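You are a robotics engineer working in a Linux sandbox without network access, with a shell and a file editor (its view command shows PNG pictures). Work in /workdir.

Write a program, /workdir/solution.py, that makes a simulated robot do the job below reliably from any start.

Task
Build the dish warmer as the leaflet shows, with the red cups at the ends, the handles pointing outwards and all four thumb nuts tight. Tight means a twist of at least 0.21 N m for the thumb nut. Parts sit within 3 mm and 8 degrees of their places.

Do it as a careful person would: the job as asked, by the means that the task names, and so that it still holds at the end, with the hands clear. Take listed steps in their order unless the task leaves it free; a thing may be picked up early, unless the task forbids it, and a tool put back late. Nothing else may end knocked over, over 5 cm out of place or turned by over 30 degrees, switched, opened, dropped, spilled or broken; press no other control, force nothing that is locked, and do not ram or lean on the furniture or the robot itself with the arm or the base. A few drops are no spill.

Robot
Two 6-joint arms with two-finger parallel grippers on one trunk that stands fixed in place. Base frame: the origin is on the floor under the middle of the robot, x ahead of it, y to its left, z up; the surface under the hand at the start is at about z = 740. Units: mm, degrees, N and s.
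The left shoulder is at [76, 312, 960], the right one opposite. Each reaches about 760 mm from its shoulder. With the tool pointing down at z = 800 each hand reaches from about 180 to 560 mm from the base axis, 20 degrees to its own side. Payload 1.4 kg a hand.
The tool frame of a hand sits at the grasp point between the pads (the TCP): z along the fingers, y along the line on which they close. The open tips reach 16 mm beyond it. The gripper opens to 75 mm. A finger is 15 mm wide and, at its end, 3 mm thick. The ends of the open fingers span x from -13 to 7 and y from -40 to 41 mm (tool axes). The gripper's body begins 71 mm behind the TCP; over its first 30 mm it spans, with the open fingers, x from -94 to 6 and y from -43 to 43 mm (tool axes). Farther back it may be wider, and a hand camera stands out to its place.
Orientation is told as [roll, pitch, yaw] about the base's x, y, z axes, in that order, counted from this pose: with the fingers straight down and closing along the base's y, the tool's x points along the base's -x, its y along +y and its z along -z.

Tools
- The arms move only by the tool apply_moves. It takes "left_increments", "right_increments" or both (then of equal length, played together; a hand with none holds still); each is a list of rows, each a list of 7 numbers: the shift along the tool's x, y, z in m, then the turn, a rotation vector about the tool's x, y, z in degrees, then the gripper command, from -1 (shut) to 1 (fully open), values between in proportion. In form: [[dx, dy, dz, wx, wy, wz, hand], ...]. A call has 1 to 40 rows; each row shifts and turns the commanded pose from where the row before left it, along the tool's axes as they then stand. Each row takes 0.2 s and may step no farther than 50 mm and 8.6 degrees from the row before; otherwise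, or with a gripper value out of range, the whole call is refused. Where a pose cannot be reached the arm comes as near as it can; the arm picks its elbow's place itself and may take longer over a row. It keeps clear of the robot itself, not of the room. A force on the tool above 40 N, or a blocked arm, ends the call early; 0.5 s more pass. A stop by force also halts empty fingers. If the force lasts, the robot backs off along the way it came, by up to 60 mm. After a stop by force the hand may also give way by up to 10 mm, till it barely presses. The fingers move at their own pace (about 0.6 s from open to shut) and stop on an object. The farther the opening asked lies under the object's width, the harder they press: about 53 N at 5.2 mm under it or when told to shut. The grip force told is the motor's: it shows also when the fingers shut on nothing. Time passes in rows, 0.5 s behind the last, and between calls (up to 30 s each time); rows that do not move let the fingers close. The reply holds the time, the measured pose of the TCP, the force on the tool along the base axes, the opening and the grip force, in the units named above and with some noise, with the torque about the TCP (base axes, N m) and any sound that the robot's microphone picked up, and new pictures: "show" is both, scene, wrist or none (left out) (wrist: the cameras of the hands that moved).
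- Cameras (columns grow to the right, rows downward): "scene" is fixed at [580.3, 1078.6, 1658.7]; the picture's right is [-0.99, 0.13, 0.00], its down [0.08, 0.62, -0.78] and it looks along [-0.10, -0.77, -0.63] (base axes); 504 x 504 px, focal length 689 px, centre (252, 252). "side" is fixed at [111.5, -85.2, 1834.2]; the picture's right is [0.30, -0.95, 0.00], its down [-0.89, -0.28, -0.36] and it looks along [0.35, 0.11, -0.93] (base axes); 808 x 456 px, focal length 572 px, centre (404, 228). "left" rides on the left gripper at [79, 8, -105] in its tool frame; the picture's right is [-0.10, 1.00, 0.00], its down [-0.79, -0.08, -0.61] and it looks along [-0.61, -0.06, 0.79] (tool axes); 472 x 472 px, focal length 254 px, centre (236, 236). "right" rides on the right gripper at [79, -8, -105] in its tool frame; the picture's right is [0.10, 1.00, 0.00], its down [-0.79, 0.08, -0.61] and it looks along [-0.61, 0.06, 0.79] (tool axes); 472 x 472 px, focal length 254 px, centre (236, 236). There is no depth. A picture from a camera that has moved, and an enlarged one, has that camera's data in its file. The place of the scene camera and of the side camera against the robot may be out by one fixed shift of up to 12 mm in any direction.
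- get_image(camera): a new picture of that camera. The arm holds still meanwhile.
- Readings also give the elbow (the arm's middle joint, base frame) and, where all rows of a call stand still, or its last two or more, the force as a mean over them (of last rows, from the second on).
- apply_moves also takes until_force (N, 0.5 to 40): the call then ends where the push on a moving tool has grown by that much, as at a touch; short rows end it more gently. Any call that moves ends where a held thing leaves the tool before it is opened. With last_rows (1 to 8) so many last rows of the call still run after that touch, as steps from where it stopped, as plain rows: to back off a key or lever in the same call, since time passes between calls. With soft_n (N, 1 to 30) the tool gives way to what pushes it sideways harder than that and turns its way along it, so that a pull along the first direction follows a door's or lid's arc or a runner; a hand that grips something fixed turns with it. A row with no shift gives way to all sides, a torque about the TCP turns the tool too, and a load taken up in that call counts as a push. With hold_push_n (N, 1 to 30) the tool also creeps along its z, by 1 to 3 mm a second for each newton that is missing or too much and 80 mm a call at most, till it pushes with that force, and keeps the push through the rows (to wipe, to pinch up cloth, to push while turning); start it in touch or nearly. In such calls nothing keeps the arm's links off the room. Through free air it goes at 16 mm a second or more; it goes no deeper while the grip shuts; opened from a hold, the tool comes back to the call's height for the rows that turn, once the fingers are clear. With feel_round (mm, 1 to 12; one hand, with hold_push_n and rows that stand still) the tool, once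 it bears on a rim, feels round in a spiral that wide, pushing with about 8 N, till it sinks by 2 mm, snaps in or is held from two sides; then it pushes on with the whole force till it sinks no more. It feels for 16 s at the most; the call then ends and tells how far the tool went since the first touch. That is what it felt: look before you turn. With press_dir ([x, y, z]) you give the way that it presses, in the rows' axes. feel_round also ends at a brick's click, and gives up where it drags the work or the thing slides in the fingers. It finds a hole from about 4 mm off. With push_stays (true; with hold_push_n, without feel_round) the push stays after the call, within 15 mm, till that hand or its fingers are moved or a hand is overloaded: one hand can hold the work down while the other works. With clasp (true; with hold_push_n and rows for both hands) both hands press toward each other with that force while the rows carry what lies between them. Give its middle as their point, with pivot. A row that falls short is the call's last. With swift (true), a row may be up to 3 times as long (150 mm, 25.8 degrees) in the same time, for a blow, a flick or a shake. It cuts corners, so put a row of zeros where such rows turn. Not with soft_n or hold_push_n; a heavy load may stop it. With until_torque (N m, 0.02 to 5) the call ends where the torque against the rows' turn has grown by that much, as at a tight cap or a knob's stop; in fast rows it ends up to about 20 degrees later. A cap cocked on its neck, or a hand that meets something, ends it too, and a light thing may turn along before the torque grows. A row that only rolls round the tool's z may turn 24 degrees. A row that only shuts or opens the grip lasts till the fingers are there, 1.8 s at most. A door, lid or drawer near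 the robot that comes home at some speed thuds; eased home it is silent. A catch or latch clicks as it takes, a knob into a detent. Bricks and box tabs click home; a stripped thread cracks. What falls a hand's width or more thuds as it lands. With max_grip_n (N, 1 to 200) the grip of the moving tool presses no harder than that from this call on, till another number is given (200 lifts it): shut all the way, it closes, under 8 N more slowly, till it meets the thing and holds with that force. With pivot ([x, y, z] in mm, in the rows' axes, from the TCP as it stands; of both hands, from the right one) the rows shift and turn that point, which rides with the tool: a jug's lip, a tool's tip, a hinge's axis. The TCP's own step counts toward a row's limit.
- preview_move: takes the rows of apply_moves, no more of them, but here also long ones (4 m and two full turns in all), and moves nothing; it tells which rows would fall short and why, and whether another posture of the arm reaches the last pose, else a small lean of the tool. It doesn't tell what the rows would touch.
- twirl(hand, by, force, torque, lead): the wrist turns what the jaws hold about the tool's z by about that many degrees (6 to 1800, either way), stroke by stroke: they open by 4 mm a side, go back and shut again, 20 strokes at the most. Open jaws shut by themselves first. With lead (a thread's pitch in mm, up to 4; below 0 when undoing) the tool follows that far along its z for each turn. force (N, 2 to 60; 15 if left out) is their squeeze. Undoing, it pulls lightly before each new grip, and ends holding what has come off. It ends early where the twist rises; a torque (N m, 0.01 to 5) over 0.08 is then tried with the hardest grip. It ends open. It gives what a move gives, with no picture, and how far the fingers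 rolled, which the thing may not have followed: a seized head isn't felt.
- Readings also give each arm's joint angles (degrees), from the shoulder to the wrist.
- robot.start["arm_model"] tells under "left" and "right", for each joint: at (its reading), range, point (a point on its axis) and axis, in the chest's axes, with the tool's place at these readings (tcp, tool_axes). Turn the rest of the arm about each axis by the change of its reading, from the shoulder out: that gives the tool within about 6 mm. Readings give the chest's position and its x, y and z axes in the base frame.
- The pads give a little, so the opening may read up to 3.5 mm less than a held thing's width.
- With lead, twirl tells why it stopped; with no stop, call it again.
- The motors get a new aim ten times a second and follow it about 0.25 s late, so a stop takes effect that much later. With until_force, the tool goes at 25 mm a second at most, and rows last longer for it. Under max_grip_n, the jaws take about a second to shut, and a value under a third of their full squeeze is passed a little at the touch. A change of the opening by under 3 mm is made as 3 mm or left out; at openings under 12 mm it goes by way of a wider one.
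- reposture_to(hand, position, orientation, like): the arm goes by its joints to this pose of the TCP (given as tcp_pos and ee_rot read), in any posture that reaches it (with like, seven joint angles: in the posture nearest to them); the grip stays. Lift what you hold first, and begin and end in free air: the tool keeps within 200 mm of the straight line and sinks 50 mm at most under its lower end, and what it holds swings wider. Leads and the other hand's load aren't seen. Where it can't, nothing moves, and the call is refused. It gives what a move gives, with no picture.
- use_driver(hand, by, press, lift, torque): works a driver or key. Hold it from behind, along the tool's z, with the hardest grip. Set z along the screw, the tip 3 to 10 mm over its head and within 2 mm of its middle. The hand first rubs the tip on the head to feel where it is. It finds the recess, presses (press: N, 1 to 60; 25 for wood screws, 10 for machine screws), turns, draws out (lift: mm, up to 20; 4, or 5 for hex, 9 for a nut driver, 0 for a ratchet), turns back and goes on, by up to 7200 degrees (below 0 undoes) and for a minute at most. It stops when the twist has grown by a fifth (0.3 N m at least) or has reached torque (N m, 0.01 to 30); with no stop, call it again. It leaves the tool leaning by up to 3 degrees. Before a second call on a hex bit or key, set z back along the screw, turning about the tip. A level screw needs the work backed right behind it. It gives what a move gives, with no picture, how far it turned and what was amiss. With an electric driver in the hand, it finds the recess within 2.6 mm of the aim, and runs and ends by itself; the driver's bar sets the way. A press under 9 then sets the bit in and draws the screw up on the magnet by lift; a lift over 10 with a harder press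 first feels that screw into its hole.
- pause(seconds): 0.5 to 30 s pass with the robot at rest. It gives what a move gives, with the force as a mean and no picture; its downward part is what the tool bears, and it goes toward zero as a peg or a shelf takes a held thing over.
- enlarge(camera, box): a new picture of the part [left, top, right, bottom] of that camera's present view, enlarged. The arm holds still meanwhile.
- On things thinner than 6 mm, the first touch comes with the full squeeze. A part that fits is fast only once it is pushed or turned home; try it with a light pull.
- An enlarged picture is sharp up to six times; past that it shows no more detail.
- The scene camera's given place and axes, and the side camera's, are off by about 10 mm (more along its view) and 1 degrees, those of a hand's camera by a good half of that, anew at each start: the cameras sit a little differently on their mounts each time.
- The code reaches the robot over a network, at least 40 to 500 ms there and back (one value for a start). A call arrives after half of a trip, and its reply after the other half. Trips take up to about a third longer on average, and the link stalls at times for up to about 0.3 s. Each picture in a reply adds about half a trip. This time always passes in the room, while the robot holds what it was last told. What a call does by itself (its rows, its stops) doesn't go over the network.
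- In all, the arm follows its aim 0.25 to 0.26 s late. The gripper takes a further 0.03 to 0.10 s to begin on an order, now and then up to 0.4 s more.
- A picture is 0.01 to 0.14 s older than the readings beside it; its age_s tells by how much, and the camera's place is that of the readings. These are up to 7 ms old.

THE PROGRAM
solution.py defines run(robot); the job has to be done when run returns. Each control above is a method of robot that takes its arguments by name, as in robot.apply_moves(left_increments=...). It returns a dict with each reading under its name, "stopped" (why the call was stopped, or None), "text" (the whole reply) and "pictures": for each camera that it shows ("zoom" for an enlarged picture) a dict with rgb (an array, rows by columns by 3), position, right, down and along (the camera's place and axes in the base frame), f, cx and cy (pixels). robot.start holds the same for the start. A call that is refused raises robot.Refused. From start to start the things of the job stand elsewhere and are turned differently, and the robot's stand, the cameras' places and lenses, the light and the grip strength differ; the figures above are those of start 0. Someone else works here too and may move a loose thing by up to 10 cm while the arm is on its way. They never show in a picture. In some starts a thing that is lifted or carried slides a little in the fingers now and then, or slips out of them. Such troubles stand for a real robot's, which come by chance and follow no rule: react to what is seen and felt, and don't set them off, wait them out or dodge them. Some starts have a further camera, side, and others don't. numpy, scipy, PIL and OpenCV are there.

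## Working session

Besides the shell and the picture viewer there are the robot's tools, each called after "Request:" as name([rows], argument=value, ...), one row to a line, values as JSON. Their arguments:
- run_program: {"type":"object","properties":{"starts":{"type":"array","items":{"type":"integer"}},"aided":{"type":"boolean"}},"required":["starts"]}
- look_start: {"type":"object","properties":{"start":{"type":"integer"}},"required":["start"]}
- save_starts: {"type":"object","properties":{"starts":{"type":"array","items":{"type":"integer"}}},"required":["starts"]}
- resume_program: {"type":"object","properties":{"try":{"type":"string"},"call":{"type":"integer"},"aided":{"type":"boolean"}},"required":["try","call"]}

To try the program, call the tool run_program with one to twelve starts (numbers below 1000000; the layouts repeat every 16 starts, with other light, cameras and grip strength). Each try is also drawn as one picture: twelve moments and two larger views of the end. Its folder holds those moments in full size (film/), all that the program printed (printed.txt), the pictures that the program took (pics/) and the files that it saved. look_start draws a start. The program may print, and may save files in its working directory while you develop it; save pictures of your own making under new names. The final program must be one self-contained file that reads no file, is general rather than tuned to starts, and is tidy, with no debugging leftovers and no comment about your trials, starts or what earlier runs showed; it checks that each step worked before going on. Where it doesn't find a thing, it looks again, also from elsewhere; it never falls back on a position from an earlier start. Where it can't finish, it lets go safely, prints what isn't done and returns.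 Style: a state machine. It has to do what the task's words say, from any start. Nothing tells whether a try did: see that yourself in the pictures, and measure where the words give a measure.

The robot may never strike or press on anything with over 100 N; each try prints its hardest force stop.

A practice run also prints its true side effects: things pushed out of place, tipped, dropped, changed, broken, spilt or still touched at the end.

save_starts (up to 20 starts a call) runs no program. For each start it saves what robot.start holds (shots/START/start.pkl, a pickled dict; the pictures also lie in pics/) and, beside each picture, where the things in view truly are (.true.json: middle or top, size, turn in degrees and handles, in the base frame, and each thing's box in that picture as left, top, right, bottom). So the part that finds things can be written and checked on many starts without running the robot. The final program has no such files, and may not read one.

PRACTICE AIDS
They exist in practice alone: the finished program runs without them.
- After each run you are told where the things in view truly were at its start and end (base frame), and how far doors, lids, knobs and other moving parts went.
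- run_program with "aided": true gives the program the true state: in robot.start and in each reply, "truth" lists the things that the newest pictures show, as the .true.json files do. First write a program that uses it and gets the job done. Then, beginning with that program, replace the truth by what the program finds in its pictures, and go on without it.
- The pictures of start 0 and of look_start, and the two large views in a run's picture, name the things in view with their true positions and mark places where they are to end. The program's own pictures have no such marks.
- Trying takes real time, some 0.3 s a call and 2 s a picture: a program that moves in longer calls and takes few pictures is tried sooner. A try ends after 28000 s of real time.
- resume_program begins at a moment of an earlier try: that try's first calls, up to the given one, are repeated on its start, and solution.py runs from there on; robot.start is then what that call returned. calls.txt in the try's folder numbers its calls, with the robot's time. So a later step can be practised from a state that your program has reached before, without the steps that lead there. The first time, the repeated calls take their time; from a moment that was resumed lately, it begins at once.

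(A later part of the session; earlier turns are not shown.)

```bash
cd /workdir; sed -n 1,380p dev/src/70_job.py
```

```text
# ---------------------------------------------------------------- the job

class State(Enum):
    CALIBRATE = auto()
    SURVEY = auto()
    SEARCH = auto()
    CHOOSE = auto()
    SHIFT = auto()
    PICK = auto()
    LIFT_GRID = auto()
    SET_DOWN = auto()
    FIT = auto()
    TIGHTEN = auto()
    CHECK = auto()
    RECOVER = auto()
    GIVE_UP = auto()
    DONE = auto()


# Poses of the left hand as x, y, height, yaw and forward tilt; the right hand mirrors them.
PARK = (260, 430, 250, 10, 0)
LOOKOUTS = [(340, 170, 290, -40, 12), (300, 120, 280, -75, 0), (380, 280, 280, 0, 15)]
SURVEYS = [(400, 240, 270, 8, 24), (390, 440, 250, -12, 16), (300, 330, 270, 0, -3),
           (440, 150, 230, 35, 20), (440, 500, 220, -40, 20), (290, 130, 260, -25, 0),
           (270, 450, 250, 15, -10), (480, 330, 200, 0, 20)]
TILES = ((0, 0, 256, 256), (216, 0, 472, 256))

LEVELS = (0.0, PLATE, 35.0, 80.0)    # heights at which a thing may have come to rest
PATIENCE = 8                         # setbacks that are borne for one part
ELBOW_ROOM = 20.0                    # what the base wants round it where it is worked on
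SURE = 0.63                          # the merit from which a find is believed

PECKS = [(9, 0), (12, 2.5), (14, 3), (16, 3.5), (12, 4.5), (18, 3), (20, 4), (14, 5), (20, 4)]

DROOP = shifted(spin(8.5, Y), 1.6 * Z)    # how a handle hangs on its rods till a nut presses it down

STROKES = 24     # more than a nut needs
TIGHT = 0.48     # N m as the wrist reads it, with its own friction

ROUGH = spread(5, 3, 3, 3)         # between what was seen from afar and what is seen close by
MOVED = spread(25, 5, 8, 25)
NUDGED = spread(3, 0.5, 0.2, 1.5)
PUSHED = spread(14, 1, 0.3, 5)
CREEP = spread(0.4, 0.4, 0.15, 0.15)
SLIP = spread(0.15, 0.15, 0.5, 0.5)
SLID = spread(4, 4, 8, 8)


def over(arm, x, y, height, yaw, tilt):
    return pose([x, y * arm.side, TABLE + height], rot(yaw * arm.side * Z) @ rot(-tilt * Y) @ DOWN)


def levelled(thing):
    """The pose of a thing with a slight lean, which only the errors of sight give it, taken out."""
    axis = thing.frame[:3, 2]
    for wanted in (Z, -Z, unit(axis * [1, 1, 0])):
        if angle(axis, wanted) < (6 if thing.kind.round else 2.5):
            return pose(thing.frame[:3, 3], rot(swing(axis, wanted)) @ thing.frame[:3, :3])
    return thing.frame


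def base_fits(view, guesses):
    """Fits of the base from rough guesses and from the first of them end for end, the best first."""
    turned = [guess @ pose(middle) @ spin(180) for guess in guesses[:2] for middle in (ORIGIN, 24 * Y)]
    fits = [best_fit(view, BASE.shape, guess, spread(10, 12, 3, 3)) for guess in guesses + turned]
    return sorted(fits, key=lambda fitted: -fitted.merit)


class Job:
    def __init__(self, robot):
        self.rig = Rig(robot)
        self.arms = list(self.rig.arms.values())
        self.base, self.loose = None, []
        self.todo, self.filled = seats(), []
        self.bases = {}    # the base as each hand's camera sees it from where it is
        self.plan = None
        self.fitter = None  # the arm that has let go of the last part
        self.lost = None   # a thing that has to be looked for, where it was last known to be
        self.origin = None  # where the thing in both hands was taken from
        self.setbacks = self.relays = 0    # how often the next part has failed, and been set down
        self.onward = State.CALIBRATE      # where to go on after a setback
        self.troubles = Setback, robot.Refused, ArithmeticError, ValueError, cv2.error

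    # ---- what stands where

    def seated(self, base=None):
        return [Thing(seat.kind, (base or self.base).frame @ seat.frame) for seat in self.filled]

    def dressed(self):
        """The base and the parts that sit snugly on it, as one kind of thing."""
        riders, nuts = [], [seat.frame[0, 3] for seat in self.filled if seat.kind is NUT]
        for seat in self.filled:
            droops = seat.kind is HANDLE and not any(x * seat.frame[0, 3] > 0 for x in nuts)
            if seat.kind is not LIGHT:
                riders.append(Thing(seat.kind, seat.frame @ DROOP if droops else seat.frame))
        return replace(BASE, shape=BASE.shape.carrying(riders))

    def solids(self, without=None):
        things = [thing for thing in [self.base, *self.loose] if thing and thing is not without]
        riders = self.seated() if without is not self.base else []
        return np.concatenate([solids_of(things + riders), WALLS])

    def screens(self, without=None):
        return solids_of(thing for thing in [self.base, *self.seated(), *self.loose]
                         if thing is not without and thing.kind not in BOARDS)

    def over_base(self, thing, margin=15):
        return (abs(place(inv(self.base.frame), thing.frame[:3, 3])[:2]) - (165, 65) < margin).all()

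    def settle(self, thing):
        """Sets a thing that was seen a little over or under its support down on it."""
        thing.frame = levelled(thing)
        boards = solids_of(other for other in self.loose if other.kind in BOARDS and other is not thing)
        flat = min(angle(thing.frame[:3, 2], Z) % 90, -angle(thing.frame[:3, 2], Z) % 90) < 0.1
        middle = np.r_[thing.skin.mean(0)[:2], TABLE + 4][None]
        floor = TABLE + (8 if flat and clearance(middle, 0, boards, 1, -np.inf)[0] < 0 else 0)
        height = thing.skin[:, 2].min() - floor
        if -12 < height < 5:
            thing.frame = shifted(thing.frame, -height * Z)

    # ---- going places

    def go(self, arm, joints):
        self.rig.follow({arm: free_path(arm, joints, self.solids())})

    def park(self, arm):
        joints = arm.joints_for(over(arm, *PARK))
        if abs(joints - arm.joints).max() > 8:
            self.go(arm, joints)

    def travel(self, arm, tool):
        for other in self.arms:
            if other is not arm:
                self.park(other)
        self.go(arm, arm.joints_for(tool))

    # ---- calibration

    def calibrate(self):
        calibration = Calibration(self.arms)
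        for arm in self.arms:
            self.rig.anchor(arm)
            self.go(arm, arm.joints_for(over(arm, *PARK)))
            for opening in (49, 30):
                self.rig.jaws({arm: opening})
                view = self.rig.look(arm, box=(116, 170, 356, 410))
                view.camera, view.screens = arm.given_mount, NOTHING
                fitted = best_fit(view, finger_outline(arm.opening), np.eye(4), spread(7, 7, 0.6, 0.6), searches=4)
                log('fingers', fitted.support, fitted.frame[:3, 3])  #dev
                if fitted.support > 0.6:
                    calibration.add_fingers(arm, fitted)
            arm.jaws = 0
        calibration.solve()
        for arm in self.arms[::-1 if self.setbacks % 2 else 1]:
            self.find_base(arm, calibration)
            postures = viewpoints(arm, self.base.frame[:3, 3], (260, 400), (45, 85), 170)
            for joints in varied(postures, 7, [arm.joints]):
                self.go(arm, joints)
                self.sight_base(arm, self.rig.look(arm, self.base.skin, 10), calibration)
            if len(calibration.sightings[arm]) < 5:
                raise Setback("the base could not be made out")
        log('base', self.base.frame[:3, 3], heading(self.base.frame), 'rms', float(np.sqrt(np.mean(calibration.residuals(np.concatenate([arm.errors for arm in self.arms] + calibration.places)) ** 2))), *[arm.errors for arm in self.arms])  #dev
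        self.onward = State.SURVEY
        return State.SURVEY

    def find_base(self, arm, calibration):
        spot = self.base.frame[:3, 3] if self.base else np.array([450, 0, TABLE])
        postures = varied(viewpoints(arm, spot, (330, 450), (45, 85), 220), 3, [arm.joints])
        for tool in [over(arm, *lookout) for lookout in LOOKOUTS] + [arm.tool_at(p) for p in postures]:
            self.travel(arm, tool)
            view = self.rig.look(arm)
            fits = base_fits(view, scan(view, BASE)[:4])
            log('find base', [(round(float(f.support), 2), round(float(f.seen), 2)) for f in fits], fits and shot(view, BASE, fits[0].frame))  #dev
            if not fits or fits[0].support < 0.42:
                continue
            view = self.rig.look(arm, place(fits[0].frame, BASE.shape.skin), 10)
            fitted = base_fits(view, [fitted.frame for fitted in fits[:3]])[0]
            log('  enlarged', fitted.support, fitted.seen, shot(view, BASE, fitted.frame))  #dev
            if fitted.support > 0.62 and fitted.seen > 0.5:
                if not calibration.places:
                    calibration.add_place(fitted.frame)
                calibration.add_sighting(arm, view, fitted)
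                self.base = Thing(BASE, calibration.solve(), SLACK)
                return
        raise Setback("the base was not found")

    def sight_base(self, arm, view, calibration):
        for size in (1, 2, 3):
            doubt = about(view.eye, self.base.frame, spread(5, 5, 1.2, 1.2) * size ** 2)
            fitted = best_fit(view, BASE.shape, self.base.frame, doubt, searches=3)
            log('  sight', size, 'sup %.2f seen %.2f' % (fitted.support, fitted.seen), gap(self.base.frame, fitted.frame))  #dev
            if fitted.support > 0.62:
                calibration.add_sighting(arm, view, fitted)
                self.base.frame = calibration.solve()
                return

    # ---- finding the parts

    def missing(self, kind):
        """How many things of a kind are neither seated nor surely known to lie somewhere."""
        return kind.count - sum(seat.kind is kind for seat in self.filled) - sum(
            thing.kind is kind and thing.merit > SURE for thing in self.loose)

    def survey(self):
        views = []
        for round_, lookouts in enumerate((SURVEYS[:3], SURVEYS[3:6], SURVEYS[6:])):
            for arm in self.arms[::1 if round_ % 2 else -1]:
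                arm.jaws = 0
                for lookout in lookouts:
                    self.travel(arm, over(arm, *lookout))
                    views += [self.rig.look(arm, box=box) for box in TILES]
                    shot(views[-2], tag='survey'); shot(views[-1], tag='survey')  #dev
            kinds = [kind for kind in PARTS + BOARDS if self.missing(kind)]
            self.loose = [thing for thing in self.loose if thing.kind not in kinds or thing.merit > SURE]
            self.loose += identify(views, kinds, [self.base, *self.seated(), *self.loose])
            log('  round', [kind.name for kind in PARTS + BOARDS if self.missing(kind)])  #dev
            if not any(self.missing(kind) for kind in PARTS):
                break
        for thing in sorted(self.loose, key=lambda thing: thing.kind not in BOARDS):
            self.settle(thing)
            log('  found', thing.kind.name, thing.merit, thing.frame[:3, 3].round(), 'tilt %.0f head %.0f' % (angle(thing.frame[:3, 2], Z), heading(thing.frame)))  #dev
        self.onward = State.CHOOSE
        return State.CHOOSE

    def search(self):
        """Looks for a lost thing round the place where it was last known to be."""
        lost = self.lost
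        self.lose(lost)
        self.lost = None
        if lost is self.base:
            riders = [thing for thing in self.loose if self.over_base(thing, 0)]
            found = self.look_for(replace(lost, kind=self.dressed()), LEVELS[:1],
                                  [thing for thing in self.loose if thing not in riders])
            if found:
                self.base = replace(found, kind=BASE)
                for thing in riders:
                    thing.move(found.frame @ inv(lost.frame))
        else:
            found = self.look_for(lost, LEVELS if self.over_base(lost, 100) else LEVELS[:1],
                                  [self.base, *self.seated(), *self.loose])
            self.loose += [found] if found else []
        return State.CHOOSE if found else State.SURVEY

    def look_for(self, lost, levels, known):
        """The lost thing as up to four views from different sides show it, or None."""
        spot, size, views = np.r_[lost.frame[:2, 3], TABLE + 15], np.ptp(lost.kind.shape.skin) / 2, []
        arm = self.arms[0 if spot[1] > 0 else 1]
        arm.jaws = 0
        postures = viewpoints(arm, spot, (240 + size / 2, 400), (42, 85), 150)
        for joints in varied(postures, 4, [arm.joints]):
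            self.travel(arm, arm.tool_at(joints))
            views.append(self.rig.look(arm, spot[None], 120 + size))
            shot(views[-1], tag='search')  #dev
            found = self.likely(views, lost, known) or identify(views, [lost.kind], known, levels)
            log('  searched', lost.kind.name, [(round(t.merit, 2), t.frame[:3, 3].round(), round(angle(t.frame[:3, 2], Z))) for t in found])  #dev
            if len(views) > 1 and found and found[0].merit > SURE - 0.03 * (len(views) - 2):
                self.settle(found[0])
                return found[0]
        return None

    def likely(self, views, lost, known):
        """The lost thing, as a list of one, if the views show it where it was or over the next seat."""
        seat, guesses = self.todo[0], [Thing(lost.kind, lost.frame, ROUGH)]
        if lost.kind is seat.kind:
            guesses += [Thing(seat.kind, shifted(self.base.frame @ seat.frame, height * Z), spread(2, 4, 3, 1))
                        for height in (seat.thread, *seat.ledges)]
        for guess in guesses:
            guess.weigh(views, solids_of(thing for thing in known if thing.kind not in BOARDS))
        log('  likely', [(round(t.merit, 2), t.frame[:3, 3].round()) for t in guesses])  #dev
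        twins = [thing for thing in known if thing.kind is lost.kind]
        return compatible([guess for guess in guesses if guess.merit > SURE
                           and not any(guess.overlaps(twin) for twin in twins)], known)[:1]

    # ---- what to do next

    def choose(self):
        if not self.todo:
            for arm in self.arms:
                self.park(arm)
            return State.DONE
        if len(self.filled) >= DEV.get('stop', 99): return State.DONE  #dev
        if self.lost:
            return State.SEARCH
        for arm in self.holders():
            self.plan = plan_down(arm, self.solids())
            return State.SET_DOWN
        x, y = self.base.frame[:2, 3]
        if not (310 < x < 390 and abs(y) < 60 and abs(abs(heading(self.base.frame)) - 90) < 15):
            return State.SHIFT
        seat = self.todo[0]
        things = [thing for thing in self.loose if thing.kind is seat.kind]
        if not things:
            self.lost = Thing(seat.kind, self.base.frame @ seat.frame)
            raise Setback(f"no {seat.kind.name} is in sight")
        for thing in things:
            if seat.holds(thing, self.base):
                return State.TIGHTEN if seat.thread else self.next_seat(thing)
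        if seat.kind is GRID:
            return State.LIFT_GRID
        things = [thing for thing in things if self.over_base(thing)] or things
        base, detour = replace(self.base, kind=self.dressed()), 0.15 * (1 + self.relays)
        return self.start(plan_part(self.arms, things, seat, base, self.solids, detour))

    def start(self, plan):
        log('  plan', plan.thing.kind.name, plan.arm.hand, plan.risk, 'direct' if plan.rest is None else 'relay', plan.thing.frame[:3, 3].round(), 'lean %.0f/%.0f' % (angle(plan.pick[:3, 2], -Z), angle(plan.put[:3, 2], -Z)), 'put', plan.put[:3, 3].round())  #dev
        if not np.isfinite(plan.risk):
            self.lose(plan.thing)
            raise Setback(f"the {plan.thing.kind.name} cannot be reached")
        self.plan = plan
        return State.PICK

    def next_seat(self, part):
        self.loose.remove(part)
        self.filled.append(self.todo.pop(0))
        self.setbacks = self.relays = 0
        for arm in self.arms:
            arm.mishaps = []
        return State.CHOOSE

    def lose(self, thing):
        self.lost = thing
        if thing in self.loose:
            self.loose.remove(thing)

    # ---- taking things

    def inspect(self, arm, thing, tool):
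        """The thing as the hand's camera sees it, from where it waits to go down to the tool pose."""
        seen = replace(thing, doubt=ROUGH * (0.3 if thing.kind.weight else 1))
        view = self.rig.look(arm, thing.skin if thing.kind.round else tool[None, :3, 3],
                             30 if thing.kind.round else 130)
        found = seen.track(view, self.screens(thing), CREEP, MOVED, least=0.6)
        seen.frame = levelled(seen)
        if not (found and close(tool, seen.frame @ inv(thing.frame) @ tool, 14, 12)):
            self.lose(thing)
            raise Setback(f"the {thing.kind.name} is not where it was")
        return seen

    def take(self, thing, tools, width):
        """Brings the open hands down round a thing and shuts them on it."""
        grasps = {arm: inv(thing.frame) @ tool for arm, tool in tools.items()}
        for second, (arm, tool) in enumerate(tools.items()):
            self.rig.anchor(arm)
            arm.jaws = min(width + SPARE, 75)
            if second:
                self.go(arm, arm.joints_for(backed_off(tool)))
            else:
                self.travel(arm, backed_off(tool))
        seen = {arm: self.inspect(arm, thing, tool) for arm, tool in tools.items()}
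        tools = {arm: seen[arm].frame @ grasps[arm] for arm in tools}
        self.rig.glide({arm: shifted(tool, np.outer([22, 10], Z)) for arm, tool in tools.items()})
        self.lost = thing
        if not self.rig.home_in(tools):
            raise Setback(f"the fingers do not get down round the {thing.kind.name}")
        self.rig.jaws(dict.fromkeys(tools, 0))
        log('    gripped', [arm.opening for arm in tools], width)  #dev
        if any(not -5 < arm.opening - width < 3 for arm in tools):
            raise Setback(f"the fingers have missed the {thing.kind.name}")
        for arm in tools:
            arm.load = replace(seen[arm], doubt=spread(2, 1.5, *[3 if len(tools) == 1 else 1] * 2))
            arm.burden = thing.kind.weight / len(tools)
        self.lost, self.origin = None, thing.frame
        if thing in self.loose:
            self.loose.remove(thing)

    def holders(self):
        return [arm for arm in self.arms if arm.load]

    def carry(self, route, pace=14.0, free=False):
        """Takes the held thing through these poses."""
        self.rig.glide({arm: route @ inv(arm.load.frame) @ arm.tool for arm in self.holders()}, pace, free)

    def let_go(self, rise):
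        """Opens the hands that hold something and takes them up and away."""
        arms = self.holders()
        for arm in arms:
            arm.load, arm.burden = None, 0.0
        self.rig.jaws({arm: min(arm.opening + LOOSE + 2, 75) for arm in arms}, relax=True)
```

```bash
cd /workdir; sed -n 380,760p dev/src/70_job.py
```

```text
        self.rig.jaws({arm: min(arm.opening + LOOSE + 2, 75) for arm in arms}, relax=True)
        self.rig.glide({arm: [shifted(arm.tool, 10 * Z), shifted(arm.tool, rise * Z)] for arm in arms})

    def lift(self, arm, free=True):
        """Draws what the hand holds straight up, off any peg or rod that it may be on."""
        rise = 22.0
        rods = place(self.base.frame, RODS + np.clip(arm.load.frame[2, 3] - TABLE, 0, ROD_TOP) * Z)
        if clearance(rods, 0, arm.load.solids, 1, -np.inf).min() < 0:
            rise = max(rise, TABLE + ROD_TOP + 10 - arm.load.skin[:, 2].min())
        way = [shifted(arm.tool, rise * Z), shifted(backed_off(arm.tool), (rise - 22) * Z)]
        self.rig.glide({arm: way}, free=free)

    def see_load(self, arm, view=None):
        view = view or self.rig.look(arm, arm.load.skin, 12)
        if not arm.load.track(view, self.screens(), SLIP, SLID):
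            raise Setback(f"the {arm.load.kind.name} cannot be made out in the hand")
        log('    in hand', *(lambda g: (g[:3, 3], g[:3, 2]))(inv(arm.tool) @ arm.load.frame))  #dev

    def pick(self):
        plan = self.plan
        self.take(plan.thing, {plan.arm: plan.pick}, plan.width)
        self.lift(plan.arm)
        self.see_load(plan.arm)
        return State.FIT if plan.rest is None else State.SET_DOWN

    def set_down(self):
        arm, thing = self.plan.arm, self.plan.arm.load
        self.travel(arm, shifted(self.plan.put, 25 * Z))
        seen = thing.track(self.rig.look(arm, thing.skin, 15), self.screens(), SLIP, SLID)
        self.carry(shifted(thing.kind.nearest(self.plan.rest, thing.frame), np.outer([8, -3], Z)), 5)
        self.let_go(45)
        thing.frame = thing.kind.righted(thing.frame)
        self.settle(thing)
        self.loose.append(thing)
        self.relays += 1
        if not seen:
            self.lose(thing)
        if self.relays > PATIENCE:
            raise Setback(f"the {thing.kind.name} gets no nearer to its seat")
        return State.CHOOSE

    # ---- moving the base and the grid with both hands

    def haul(self, thing, goals):
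        plans = [plan_shift(self.arms, thing, goals, self.solids(thing))]
        if thing.kind is GRID and plans[0][0] > TOO_RISKY:
            plans += [plan_shift([arm], thing, goals, self.solids(thing)) for arm in self.arms]
        risk, grasps, route = min(plans, key=lambda plan: plan[0] + TOO_RISKY * (plan is not plans[0]))
        if not np.isfinite(risk):
            self.lose(thing)
            raise Setback(f"the {thing.kind.name} cannot be moved")
        log('  haul', thing.kind.name, len(grasps), risk, route[-1][:3, 3], heading(route[-1]), 'height', route[0][2, 3] - thing.frame[2, 3])  #dev
        if DEV.get('dry'): thing.frame = route[-1]; return  #dev
        self.take(thing, {arm: thing.frame @ grasp for arm, grasp in grasps.items()}, thing.kind.sites[0].width)
        motions = route @ inv(thing.frame)
        starts = {arm: arm.tool for arm in grasps}
        for part in (motions[:1], motions[:1], motions[1:-1], shifted(motions[-1:], -3 * Z)):
            self.rig.glide({arm: part @ start for arm, start in starts.items()}, 8, free=False)
        thing.frame = route[-1]
        if thing is not self.base:
            self.loose.append(thing)
        self.let_go(60)
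        for arm in grasps:
            self.rig.anchor(arm)
        seen = replace(thing, doubt=ROUGH)
        if seen.track(self.rig.look(next(iter(grasps))), self.screens(thing), CREEP, MOVED, least=0.65):
            thing.frame = seen.frame
            self.settle(thing)
        else:
            self.lose(thing)

    def shift(self):
        """Brings the base to where both hands can work on it, once that place is clear."""
        goals = [(shifted(spin(turn), [x, y, TABLE]), abs(x - 350) / 400 + abs(y) / 300)
                 for turn in (-90, 90) for x in range(330, 371, 10) for y in range(-40, 41, 10)]
        parts = [thing for thing in self.loose if thing.kind in PARTS and not thing.kind.weight]
        rooms = np.array([[clearance(part.skin, 0, BASE.shape.solids_at(frame), 30, -np.inf).min()
                           for part in parts] for frame, _ in goals])
        best = (np.maximum(ELBOW_ROOM - rooms, 0).sum(1) / 20 + [cost for _, cost in goals]).argmin()
        if rooms[best].min(initial=np.inf) < ELBOW_ROOM - 5:
            part = parts[rooms[best].argmin()]
            taken = hull(corners((260, -210, TABLE), (430, 210, TABLE + PLATE)))
            return self.start(plan_aside(self.arms, part, self.solids(part), taken[None]))
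        self.haul(self.base, goals)
        return State.CHOOSE

    def lift_grid(self):
        seat, grid = self.todo[0], next(thing for thing in self.loose if thing.kind is GRID)
        goal = GRID.nearest(self.base.frame @ seat.frame, grid.frame)
        hover = shifted(goal, (seat.entry + 25) * Z)
        route = between(shifted(grid.frame, 30 * Z), hover, 6)
        route[1:, 2, 3] = np.minimum(route[0, 2, 3] + 45 * np.arange(1, 6), hover[2, 3])
        risk, grasps = plan_hold(self.arms, grid, np.concatenate([route, goal[None]]), self.solids(grid))
        log('  grid risk', risk)  #dev
        if risk > 2 * TOO_RISKY:
            self.haul(grid, [(shifted(spin(90), [x, y, TABLE + 6]), abs(x - 520) / 400 + abs(y) / 300)
                             for x in range(470, 581, 10) for y in range(-200, 201, 10)])
            return State.CHOOSE
        self.take(grid, {arm: grid.frame @ grasp for arm, grasp in grasps.items()}, GRID.sites[0].width)
        motions = route @ inv(grid.frame)
        self.rig.glide({arm: motions @ arm.tool for arm in self.arms}, 20, free=False)
        return State.FIT

    # ---- fitting a part into its seat

    def see_base(self, arm, view, drift=CREEP):
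        base = self.bases[arm]
        others = [thing for thing in self.seated(base) if thing.kind is LIGHT]
        others += [thing for thing in [*self.loose, arm.load] if thing and thing.kind not in BOARDS]
        if not (base.track(view, solids_of(others), drift, NUDGED, least=0.52)
                or base.track(self.rig.look(arm), solids_of(others), drift, PUSHED)):
            self.lost = self.base
            raise Setback("the base is not where it was")

    def aim(self, arm, spot=ORIGIN):
        """The tool's pose that holds the part this far from its seat, in the base's axes."""
        seat = self.todo[0]
        goal = self.bases[arm].frame @ shifted(seat.frame, spot)
        return seat.kind.nearest(goal, arm.load.frame) @ inv(arm.load.frame) @ arm.tool

    def offset(self, arm):
        """From its seat to the underside of the part where the hand holds it, in the base's axes."""
        middle = arm.tool if arm.load.kind is GRID else arm.load.frame
        point = np.r_[middle[:2, 3], arm.load.skin[:, 2].min()]
        return (point - place(self.aim(arm) @ inv(arm.tool), point)) @ self.bases[arm].frame[:3, :3]

    def lowest(self, arm):
        """How close over its seat the hand can take the part without touching anything itself."""
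        base, heights = self.bases[arm], np.arange(self.todo[0].entry + 4, -1, -1)
        room = hand_clearance(shifted(self.aim(arm), np.outer(heights, Z)), arm.opening,
                              solids_of([base] + self.seated(base)), 1)
        return heights[np.minimum.accumulate(room) > -0.5].min(initial=heights[0] + 1)

    def measure(self, arm, margin=None):
        """Finds both the held part and the base in one picture."""
        spots = np.array([arm.tool[:3, 3], np.r_[arm.tool[:2, 3], TABLE]])
        view = self.rig.look(arm, spots, margin or (38 if arm.load.kind.round else 75))
        self.see_load(arm, view)
        self.see_base(arm, view)
        log('    offset', self.offset(arm), 'tilt', float(angle(arm.load.frame[:3, 2], self.bases[arm].frame[:3, 2])))  #dev

    def lower(self, spots, trims, pace, free=False):
        """Takes the part through these places, which are given from its seat."""
        self.rig.glide({arm: [self.aim(arm, spot + trim) for spot in spots]
                        for arm, trim in trims.items()}, pace, free)

    def peck(self, trims, ledge, depth, stir):
        """Sets the part onto a ledge, presses on, and stirs it round and across by so many mm."""
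        stirs = place(spin(np.r_[every(45), every(160, 1440)]), (stir, 0, ledge - depth)) if stir else []
        self.lower([(ledge + 4) * Z, (ledge + 1) * Z, (ledge - depth) * Z, *stirs, (ledge - depth) * Z], trims, 3)
        for arm in trims:
            self.measure(arm)

    def trim(self, arm, trim, ledge):
        """A better trim for a part that is stuck: the touch tells its true height, and so its distance."""
        offset = self.offset(arm)
        sight = unit(arm.tool[:3, :3] @ (12 * Z - arm.mount[:3, 3])) @ self.bases[arm].frame[:3, :3]
        error = np.clip(offset[2], ledge - 2, ledge) - offset[2]
        if np.linalg.norm(offset[:2]) < 8:
            offset += 0.7 * sight * np.clip(error / min(sight[2], -0.4), -6, 6)
        log('    stuck', ledge, offset, 'trim', trim)  #dev
        return np.clip(trim - 0.7 * offset * [1, 1, 0], -5, 5)

    def get_past(self, ledge, past, pecks, trims):
        """Pecks at a ledge again and again, ever more firmly; says if the part has got down past it."""
        for depth, stir in pecks:
            self.peck(trims, ledge, depth, stir)
            offsets = {arm: self.offset(arm) for arm in trims}
            stuck = [arm for arm, (x, y, z) in offsets.items() if z > past or np.hypot(x, y) > 5]
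            if not stuck:
                return True
            trims.update({arm: self.trim(arm, trims[arm], ledge) for arm in stuck})
        return False

    def fit_part(self):
        seat, arms = self.todo[0], self.holders()
        if len(arms) == 1:
            self.travel(arms[0], shifted(self.plan.put, (seat.entry - seat.drop + 25) * Z))
        for arm in arms:
            self.bases[arm] = Thing(self.dressed(), self.base.frame, spread(3, 2, 0.6, 0.8))
            self.measure(arm, 200)
        lowest = max(seat.drop, *(self.lowest(arm) for arm in arms))
        log('    lowest', lowest)  #dev
        if lowest > max(seat.entry / 2, min(seat.entry + 2, 10), seat.drop):
            raise Setback(f"the {seat.kind.name} lies badly in the hand")
        trims = dict.fromkeys(arms, ORIGIN)
        for height in (7, 5, 5):
            self.lower([(seat.entry + height) * Z], trims, 8, free=True)
            for arm in arms:
                self.measure(arm)
            if max(np.linalg.norm(self.offset(arm)[:2]) for arm in arms) < 2.5:
                break
        if not self.get_past(seat.entry, max(seat.entry - 4, (seat.entry + lowest) / 2), PECKS, trims):
            raise Setback(f"the {seat.kind.name} does not go into its seat")
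        past = all(self.get_past(ledge, max(ledge - 7, lowest + 2), PECKS[1:], trims)
                   for ledge in seat.ledges[1:] if ledge > lowest + 4)
        if past and min(self.offset(arm)[2] for arm in arms) > lowest + 2:
            self.lower([lowest * Z], trims, 9)
            log('    down', *[self.offset(arm) for arm in arms])  #dev
        self.fitter = arms[0]
        self.let_go(max(seat.entry, 20) + 20)
        return State.CHECK

    def check(self):
        seat, arm = self.todo[0], self.fitter
        base = self.bases[arm]
        part = Thing(seat.kind, shifted(base.frame @ seat.frame, seat.thread * Z), spread(2, 3, 4, 1))
        view = self.rig.look(arm, part.skin, 35)
        self.loose.append(part)
        self.see_base(arm, view, CREEP * 4)
        self.base.frame = levelled(base)
        self.settle(self.base)
        part.frame = shifted(base.frame @ seat.frame, seat.thread * Z)
        found = part.track(view, solids_of([base] + self.seated(base)), CREEP, SLID)
        part.move(self.base.frame @ inv(base.frame))
        log('  checked', seat.kind.name, found, gap(seat.kind.nearest(self.base.frame @ seat.frame, part.frame), part.frame))  #dev
        if not (found and seat.holds(part, self.base)):
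            self.lose(part)
            raise Setback(f"the {seat.kind.name} does not sit right")
        return State.CHOOSE

    # ---- tightening a nut

    def stroke(self, arm, nut, most, pace, **options):
        """Turns the hand on about a nut, pressing lightly."""
        arc = arc_over(arm, nut, press=3)
        arc = arc[arc[:, 5] > arm.joints[5] + 1][:most]
        if len(arc):
            self.rig.follow({arm: arc[::-pace][::-1]}, free=False, swift=pace > 7, **options)

    def wind_back(self, arm, nut):
        """Brings the open fingers round the nut, with the wrist wound back."""
        arc = arc_over(arm, nut.frame[:3, 3])
        self.rig.jaws({arm: 46}, relax=True)
        self.rig.follow({arm: arc[:np.searchsorted(arc[:, 5], arm.joints[5]) + 1:20][::-1]}, swift=True)
        self.see_nut(arm, nut)
        tool = arm.tool_at(arc_over(arm, nut.frame[:3, 3])[0])
        if not (close(arm.tool, tool, 3, 5) or self.rig.home_in({arm: tool})):
            raise Setback("the fingers do not get round the thumb nut")

    def see_nut(self, arm, nut):
        view = self.rig.look(arm, nut.skin, 25)
        if not nut.track(view, NOTHING, spread(0.7, 1.5, 0.5, 0.1), spread(4, 3, 2, 0.1)):
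            self.lose(nut)
            raise Setback("the thumb nut is not on its rod")

    def grip_nut(self, arm, squeeze):
        self.rig.jaws({arm: 0}, squeeze=squeeze)
        if abs(arm.opening - NUT.sites[0].width) > 3.5:
            raise Setback("the fingers have missed the thumb nut")

    def spin_on(self, arm, nut):
        """One quick stroke, with a grip that slips before it strains anything; says if the nut resists."""
        self.grip_nut(arm, 40)
        try:
            self.stroke(arm, nut.frame[:3, 3], 360, 12, until_torque=0.32)
        except Stopped:
            self.rig.jaws({arm: 46}, relax=True)
            self.rig.anchor(arm)
            return True
        return arm.twist > TIGHT / 2

    def wrench(self, arm, nut):
        """Twists a nut by steps too short to overstrain it; says whether it has got tight."""
        self.grip_nut(arm, 200)
        for step in [3] * 5 + [4] * 6:
            before = arm.joints[5]  #dev
            self.stroke(arm, nut.frame[:3, 3], step, step)
            log('    wrench moved %.1f' % (arm.joints[5] - before), 'twist', arm.twist, 'w', arm.opening, self.rig.last[arm.hand + '_grip_force'])  #dev
            if arm.twist > TIGHT:
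                return True
        return False

    def tighten(self):
        seat = self.todo[0]
        nut = next(thing for thing in self.loose if thing.kind is NUT and seat.holds(thing, self.base))
        arm, level = self.arms[0 if nut.frame[1, 3] > 0 else 1], place(self.base.frame, seat.frame[:3, 3])[2]
        arm.jaws = 46
        self.travel(arm, shifted(arm.tool_at(arc_over(arm, nut.frame[:3, 3])[0]), 30 * Z))
        nut.doubt = ROUGH
        self.see_nut(arm, nut)
        self.rig.glide({arm: [arm.tool_at(arc_over(arm, nut.frame[:3, 3])[0])]}, 8)
        resists, heights = False, [np.inf] * 2
        for _ in range(STROKES):
            self.wind_back(arm, nut)
            heights.append(nut.frame[2, 3] - level)
            log('    nut height', heights[-1], 'in tool', place(inv(arm.tool), nut.frame[:3, 3]))  #dev
            down = heights[-1] < 2.5 and (resists or heights[-3] - heights[-1] < 0.5)
            if down and self.wrench(arm, nut):
                self.rig.jaws({arm: 46}, relax=True)
                self.rig.glide({arm: [shifted(arm.tool, 40 * Z)]})
                return self.next_seat(nut)
            resists = self.spin_on(arm, nut)
            log('    stroked', arm.joints[5], arm.twist, arm.opening, resists)  #dev
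        raise Setback("the thumb nut does not get tight")

    # ---- when something goes wrong

    def put_back(self):
        """Puts the grid down where it came from, or the base where it is."""
        thing = self.holders()[0].load
        goal = self.origin
        if thing.kind is BASE:
            goal = shifted(spin(heading(thing.frame)), np.r_[thing.frame[:2, 3], TABLE])
        route = between(thing.frame, goal, 6)
        route[:, 2, 3] = TABLE + ROD_TOP + 25 if self.over_base(thing) else thing.frame[2, 3]
        route[-1, 2, 3] = min(route[-1, 2, 3], TABLE + 60)
        self.carry(np.concatenate([route if thing.kind is GRID else route[:0], shifted(goal[None], -3 * Z)]))
        self.let_go(60)
        self.lost = self.base if thing.kind is BASE else Thing(GRID, goal)

    def free(self, arm):
        """Takes a hand up and away from whatever it touches."""
        if arm.load:
            self.lift(arm, free=False)
        elif arm.tool[2, 3] < TABLE + 150:
            self.rig.jaws({arm: max(arm.jaws, min(arm.opening + LOOSE, 75))}, relax=True)
            self.rig.glide({arm: [shifted(arm.tool, 25 * Z), shifted(backed_off(arm.tool), 15 * Z)]}, free=False)
        self.rig.anchor(arm)

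    def recover(self):
        for arm in self.arms:
            if self.plan and self.plan.arm is arm:
                arm.mishaps += [self.plan.pick, self.plan.put]
            if arm.load and arm.opening < 4:
                self.lost = self.base if arm.load.kind is BASE else arm.load
                arm.load, arm.burden = None, 0.0
        self.plan = None
        if any(arm.load.kind.weight for arm in self.holders()):
            self.put_back()
        for arm in self.arms:
            self.free(arm)
        return self.onward

    def give_up(self):
        """Sets down what the hands hold and takes them out of the way, as far as that works."""
        with suppress(*self.troubles):
            self.recover()
        for arm in self.arms:
            with suppress(*self.troubles):
                if arm.load:
                    self.plan = plan_down(arm, self.solids())
                    self.set_down()
            with suppress(*self.troubles):
                if arm.load:
                    self.let_go(45)
                self.park(arm)
        return State.DONE


def run(robot):
    job, state = Job(robot), State.CALIBRATE  #final
    job, state = resumed(robot)  #dev
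    steps = {
        State.CALIBRATE: job.calibrate, State.SURVEY: job.survey, State.SEARCH: job.search,
        State.CHOOSE: job.choose,
        State.SHIFT: job.shift, State.PICK: job.pick, State.LIFT_GRID: job.lift_grid,
        State.SET_DOWN: job.set_down, State.FIT: job.fit_part, State.TIGHTEN: job.tighten,
        State.CHECK: job.check, State.RECOVER: job.recover, State.GIVE_UP: job.give_up,
    }
    while state is not State.DONE:
        checkpoint(job, state)  #dev
        try:
            state = steps[state]()
        except job.troubles as setback:
            log('SETBACK', setback)  #dev
            job.setbacks += 1
            state = State.RECOVER if job.setbacks <= PATIENCE else State.GIVE_UP
        except Exception:  #dev
            import traceback; log('CRASH', traceback.format_exc()); return  #dev
    if job.todo:
        print("Not done:", ", ".join(seat.kind.name for seat in job.todo))
    else:
        print("The dish warmer is built, and its four nuts are tight.")
```

```bash
cd /workdir; cat dev/build.sh; ls dev; cat dev/st.py; cat dev/dry.py; ls; ls -d runs/* | tail -15
```

```text
#!/bin/bash
# build.sh [stop] : dev build (with logging); build.sh final : the tidy program
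cd /workdir
if [ "$1" = final ]; then cat dev/src/*.py | grep -v '#dev$' | sed 's/  #final$//' > solution.py
else (cat dev/src/*.py | grep -v '#final$'; cat dev/devlog.py; echo "DEV['stop'] = ${1:-99}"; [ -n "$2" ] && cat $2) > solution.py; fi
python3 -m py_compile solution.py && wc -l solution.py
build.sh
data.py
devlog.py
dims.py
dry.py
ed.py
exp_head.py
fing.py
fing2.py
fits.py
geo.py
kin0.py
kinds.py
l.sh
lib0.py
load.py
moves.py
p.sh
resume.txt
show.py
src
st.py
stat.py
t_board.py
t_body.py
t_body2.py
t_body3.py
t_body4.py
t_find.py
t_nut.py
t_plan.py
t_sv.py
util.py
x1.py
x2.py
x3.py
x4.py
x5.py
x6.py
x7.py
zoom.py
"""load a state pickle with the current dev build: exec(open('/workdir/dev/st.py').read()); job=state('036_start39',64)"""
import os,sys
os.environ.setdefault('OMP_NUM_THREADS','1')
os.makedirs('/tmp/scratch',exist_ok=True); os.chdir('/tmp/scratch')
import glob
_src=''.join(open(f).read() for f in sorted(glob.glob('/workdir/dev/src/*.py')))
_src='\n'.join(l for l in _src.split('\n') if not l.endswith('#final'))+open('/workdir/dev/devlog.py').read()
open('/tmp/scratch/sol.py','w').write(_src)
exec(compile(_src,'/tmp/scratch/sol.py','exec'))
class Rb:
    class Refused(Exception): pass
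DEV['robot']=Rb
def state(run,n):
    return mend(U(open('/workdir/runs/%s/state%04d.pkl'%(run,n),'rb')).load()[0])
def listing(job):
    print('base',job.base.frame[:3,3].round(),round(heading(job.base.frame)))
    for t in job.loose: print(' ',t.kind.name,round(t.merit,2),t.frame[:3,3].round(),'tilt',round(angle(t.frame[:3,2],Z)),'head',round(heading(t.frame)), t.frame[:3,2].round(2))
def topview(job,name='/tmp/v.png',extra=()):
    im=np.full((760,1500,3),255,np.uint8)
    def px(p): return np.c_[750-p[:,1],900-p[:,0]].astype(np.int32)
    for t,c in [(t,(90,90,90)) for t in [job.base,*job.seated(),*job.loose]]+[(t,(0,0,255)) for t in extra]:
        sk=t.skin; n=0
        for s in t.solids:
            d=(np.c_[sk,np.ones(len(sk))]@s.T).max(1); p=sk[d<0.01]
            if len(p)>2: cv2.polylines(im,[cv2.convexHull(px(p))],True,c,1)
    for x in range(200,900,100): cv2.putText(im,str(x),(0,900-x),0,.4,(0,0,0))
    for y in range(-700,701,100): cv2.putText(im,str(y),(750-y,750),0,.4,(0,0,0))
    cv2.imwrite(name,im)
"""dry run of the planners from the state after the survey: dry.py RUN:CALL ..."""
exec(open('/workdir/dev/st.py').read())
def dry(job,verbose=True):
    out=[]; worst=0
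    DEV['dry']=True
    class Took(Exception): pass
    def take(*a): raise Took
    job.take=take; job.park=lambda a:None; job.lost=None
    globals()['log']=lambda *a: out.append('grid %.2f'%a[1]) if a[0]=='  grid risk' else out.append('HAUL %s x%d %.2f (%.0f,%.0f,%.0f) h%.0f'%(a[1],a[2],a[3],a[4][0],a[4][1],a[5],a[7])) if a[0]=='  haul' else None
    try:
        for _ in range(60):
            st=job.choose()
            if st is State.DONE: return True,out
            seat=job.todo[0]
            if st is State.SHIFT: st=job.shift()
            if st is State.LIFT_GRID:
                try: job.lift_grid()
                except Took:
                    g=next(t for t in job.loose if t.kind is GRID); g.frame=job.base.frame@seat.frame
            if st is State.PICK:
                p=job.plan; t=p.thing
                if p.risk>0.25 or p.rest is not None: out.append('%s %s %.2f %.0f/%.0f%s'%(t.kind.name,p.arm.hand[0],p.risk,angle(p.pick[:3,2],-Z),angle(p.put[:3,2],-Z),'' if p.rest is None else ' relay'))
                if p.rest is None: t.frame=job.base.frame@seat.frame
                else: t.frame=t.kind.righted(p.rest); job.relays+=1
                t.merit=.8
            if st is State.TIGHTEN:
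                nut=next(t for t in job.loose if t.kind is NUT and seat.holds(t,job.base)); arm=job.arms[0 if nut.frame[1,3]>0 else 1]
                n=len(arc_over(arm,nut.frame[:3,3]))
                if n<200: out.append('arc %d'%n)
                job.next_seat(nut)
    except Setback as e: out.append('SETBACK %s %s'%(e,job.lost and (job.lost.frame[:3,3].round(),job.lost.frame[:3,2].round(1))))
    return False,out
if __name__=='__main__':
    for a in sys.argv[1:]:
        a=os.path.basename(a.rstrip('/')); run,_,n=a.partition(':')
        if not n:
            L=open('/workdir/runs/%s/log.txt'%run).read(); n=L.split('== CHOOSE call ')[1].split()[0]
        t0=time.time(); ok,out=dry(state(run,int(n)))
        print(run,'L%d'%(int(run.split('start')[1])%16),'OK' if ok else 'FAIL','%.0fs'%(time.time()-t0),'; '.join(out),flush=True)
__pycache__
dev
pics
runs
shots
solution.py
start0
runs/040_start121
runs/040_start122
runs/040_start124
runs/041_start119
runs/041_start129
runs/041_start130
runs/041_start131
runs/041_start132
runs/041_start133
runs/041_start134
runs/041_start136
runs/041_start139
runs/041_start140
runs/041_start143
runs/041_start144
```

```bash
cd /workdir; grep -v " miss " runs/041_start139/log.txt | cut -c1-200 | sed -n '60,170p'; ls runs/041_start139 | head -50
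```

```text
    gripped [45.5] 47
    track red cup sup 0.80 seen 0.88 ev 127 [ 0.42  0.61 -0.93  0.82 -0.48  0.01] #20
    in hand [-0.84 -0.15 15.76] [ 0.02  0.   -1.  ]
== FIT call 95 t 172.10 cpu 28.60
    track red cup sup 0.87 seen 0.88 ev 139 [-0.02 -0.12 -0.12  0.02 -0.07  0.  ] #21
    in hand [-0.88 -0.13 15.79] [ 0.02  0.   -1.  ]
    track base sup 0.83 seen 0.47 ev 291 [-1.12 -0.57 -2.61 -0.08  0.02 -0.08] #22
    offset [-0.7  -1.91 28.2 ] tilt 0.88
    lowest 0
    track red cup sup 0.85 seen 0.88 ev 135 [ 0.03  0.07  0.07 -0.    0.06  0.  ] #23
    in hand [-0.84 -0.14 15.76] [ 0.02  0.01 -1.  ]
    track base sup 0.74 seen 0.15 ev 109 [-0.06  0.82 -0.18  0.28 -0.13  0.03] #24
    offset [-1.01 -0.76  9.64] tilt 0.50
    track red cup sup 0.89 seen 0.74 ev 119 [ 0.32  0.4   0.59  0.41 -0.31  0.01] #25
    in hand [-0.69 -0.11 15.62] [ 0.01  0.01 -1.  ]
    track base sup 0.63 seen 0.13 ev 81 [ 0.17  0.46 -0.14  0.15  0.03 -0.06] #26
    offset [-0.12  0.16 -0.22] tilt 0.19
== CHECK call 104 t 188.20 cpu 29.20
    track base sup 0.67 seen 0.23 ev 150 [ 1.55  1.09  1.19 -0.14  0.04  0.27] #27
    track red cup sup 0.90 seen 1.00 ev 159 [ 0.29  0.34 -0.2  -0.58  0.36  0.  ] #28
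  checked red cup True [ 0.29  0.34 -0.2  -0.58  0.36 -0.  ]
== CHOOSE call 105 t 188.20 cpu 29.41
== CHOOSE call 105 t 188.20 cpu 29.42
  plan blue cup left 0.02 direct [497. 170. 758.] lean 0/0 put [362.   4. 778.]
== PICK call 105 t 188.20 cpu 29.74
    track blue cup sup 0.86 seen 1.00 ev 150 [-2.99  2.46 -1.06  0.71 -0.14  0.01] #29
    gripped [45.5] 47
    track blue cup sup 0.81 seen 0.88 ev 131 [ 0.37 -0.02 -0.64  0.65 -0.39 -0.01] #30
    in hand [-0.78 -0.1  14.94] [ 0.01  0.   -1.  ]
== FIT call 113 t 204.00 cpu 29.89
    track blue cup sup 0.90 seen 0.88 ev 144 [-0.14 -0.06 -0.17 -0.15 -0.02 -0.01] #31
    in hand [-0.83 -0.12 14.97] [ 0.01  0.   -1.  ]
    track base sup 0.77 seen 0.70 ev 417 [-1.16 -1.85 -1.65 -0.19 -0.1  -0.1 ] #32
    offset [-2.76 -2.79 27.71] tilt 1.07
    lowest 0
    track blue cup sup 0.86 seen 0.88 ev 139 [ 0.05 -0.    0.04 -0.02  0.03  0.  ] #33
    in hand [-0.81 -0.1  14.95] [ 0.01  0.   -1.  ]
    track base sup 0.73 seen 0.23 ev 177 [-0.03  0.68  0.01 -0.13 -0.27 -0.03] #34
    offset [-0.59 -0.73 10.15] tilt 0.53
    track blue cup sup 0.93 seen 0.73 ev 124 [ 0.41  0.25  0.53  0.25 -0.44  0.01] #35
    in hand [-0.67 -0.09 14.83] [ 0.01  0.   -1.  ]
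    track base sup 0.71 seen 0.20 ev 151 [ 0.57  0.45 -0.3  -0.19 -0.18  0.01] #36
    offset [ 0.15 -0.02 -0.61] tilt 0.08
== CHECK call 122 t 221.20 cpu 30.57
    track base sup 0.72 seen 0.33 ev 250 [ 0.76 -0.19  1.47 -0.09 -0.02  0.04] #37
    track blue cup sup 0.94 seen 0.92 ev 152 [ 0.14 -0.21 -0.64  0.21  0.48  0.  ] #38
  checked blue cup True [ 0.14 -0.2  -0.62  0.21  0.47 -0.  ]
== CHOOSE call 123 t 221.20 cpu 30.83
== CHOOSE call 123 t 221.20 cpu 30.83
  plan blue cup left 0.03 direct [481. 425. 756.] lean 4/15 put [361. -55. 778.]
== PICK call 123 t 221.20 cpu 31.06
    track blue cup sup 0.80 seen 1.00 ev 147 [-1.73  2.17 -0.56 -0.05 -0.82  0.23] #39
    gripped [45.8] 47
    track blue cup sup 0.67 seen 0.84 ev 106 [-0.6   1.34 -0.5   0.14  0.06  0.  ] #40
    in hand [-1.02 -0.22 13.8 ] [-0.25 -0.   -0.97]
== FIT call 133 t 241.10 cpu 31.38
    track blue cup sup 0.86 seen 0.84 ev 136 [ 0.12 -0.33 -0.23 -0.24  0.23  0.03] #41
    in hand [-1.09 -0.26 13.86] [-0.26  0.   -0.97]
    track base sup 0.78 seen 0.51 ev 442 [ 0.06 -0.56 -1.34 -0.17  0.1  -0.01] #42
    offset [-0.53  0.99 28.68] tilt 0.51
    lowest 0
    track blue cup sup 0.73 seen 0.84 ev 115 [ 0.21 -0.18 -0.21 -0.21  0.04  0.01] #43
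    in hand [-1.18 -0.21 13.97] [-0.25  0.   -0.97]
    track base sup 0.69 seen 0.22 ev 195 [-1.39  0.03  0.18 -0.25  0.56 -0.2 ] #44
    offset [-1.23  0.09  9.  ] tilt 0.20
    track blue cup sup 0.71 seen 0.84 ev 112 [-0.01  0.06  0.01  0.01 -0.    0.  ] #45
    in hand [-1.15 -0.19 13.97] [-0.25  0.   -0.97]
    track base sup 0.64 seen 0.20 ev 170 [-1.15 -0.54 -0.16 -0.1   0.51 -0.03] #46
    offset [-1.18 -1.14  2.77] tilt 0.18
    stuck 4 [-1.18 -1.14  2.77] trim [0. 0. 0.]
    track blue cup sup 0.85 seen 0.68 ev 109 [-0.63  0.9   0.73  0.48  0.28 -0.01] #47
    in hand [-0.94 -0.21 13.78] [-0.26  0.   -0.97]
    track base sup 0.68 seen 0.20 ev 172 [ 0.64  0.57  0.42  0.08 -0.03  0.02] #48
    offset [ 2.13  1.92 -1.15] tilt 0.58
== CHECK call 144 t 265.20 cpu 32.89
    track base sup 0.68 seen 0.27 ev 239 [ 0.79 -0.38  1.24  0.05 -0.16  0.1 ] #49
    track blue cup sup 0.86 seen 0.94 ev 150 [ 0.98 -1.23 -0.8  -0.09 -0.63  0.  ] #50
  checked blue cup True [ 0.95 -1.17 -0.73 -0.08 -0.61  0.  ]
== CHOOSE call 145 t 265.20 cpu 33.18
== CHOOSE call 145 t 265.20 cpu 33.18
  plan red cup left 0.06 direct [371. 309. 754.] lean 14/22 put [ 360. -116.  778.]
== PICK call 145 t 265.20 cpu 33.42
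    track red cup sup 0.84 seen 1.00 ev 155 [  5.41  -1.33  -6.24  -5.06 -10.49   0.12] #51
    gripped [18.5] 47
SETBACK the fingers have missed the red cup
== RECOVER call 151 t 275.60 cpu 33.50
== CHOOSE call 156 t 281.90 cpu 33.52
== SEARCH call 156 t 281.90 cpu 33.52
  likely [(np.float64(0.39), array([371., 309., 754.])), (np.float64(0.4), array([ 363., -118.,  764.])), (np.float64(0.4), array([ 363., -118.,  768.]))]
  searched red cup []
  likely [(np.float64(0.27), array([371., 309., 754.])), (np.float64(0.4), array([ 363., -118.,  764.])), (np.float64(0.4), array([ 363., -118.,  768.]))]
  searched red cup []
  likely [(np.float64(0.25), array([371., 309., 754.])), (np.float64(0.4), array([ 363., -118.,  764.])), (np.float64(0.4), array([ 363., -118.,  768.]))]
  searched red cup []
  likely [(np.float64(0.25), array([371., 309., 754.])), (np.float64(0.4), array([ 363., -118.,  764.])), (np.float64(0.4), array([ 363., -118.,  768.]))]
  searched red cup []
== SURVEY call 164 t 303.70 cpu 33.87
  round ['red cup']
  round ['red cup']
  round ['red cup']
  found board 0.73 [ 517. -377.  748.] tilt 0 head -0
  found board 0.70 [536. 275. 748.] tilt 0 head -1
  found thumb nut 0.86 [ 444. -346.  755.] tilt 0 head 0
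  found thumb nut 0.85 [ 444. -286.  755.] tilt 0 head 0
  found thumb nut 0.84 [ 424. -480.  755.] tilt 0 head 0
  found pillar 0.83 [600. 104. 750.] tilt 90 head 150
  found thumb nut 0.83 [ 444. -407.  755.] tilt 0 head -0
  found handle 0.82 [ 549. -370.  753.] tilt 0 head -90
  found handle 0.82 [ 550. -307.  753.] tilt 0 head 95
  found tea light 0.80 [546. 239. 756.] tilt 0 head 0
  found grid 0.80 [657. -74. 746.] tilt 0 head 87
calls.txt
film
film.png
log.txt
moves.pkl
pics
printed.txt
shots.pkl
solution.py
state0047.pkl
state0066.pkl
state0086.pkl
state0095.pkl
state0105.pkl
state0113.pkl
state0123.pkl
state0133.pkl
state0145.pkl
state0156.pkl
state0164.pkl
state0216.pkl
state0218.pkl
state0227.pkl
state0235.pkl
state0243.pkl
state0294.pkl
state0296.pkl
state0305.pkl
state0356.pkl
state0358.pkl
state0367.pkl
state0369.pkl
state0377.pkl
state0428.pkl
state0430.pkl
state0439.pkl
state0441.pkl
state0449.pkl
state0500.pkl
text.txt
```

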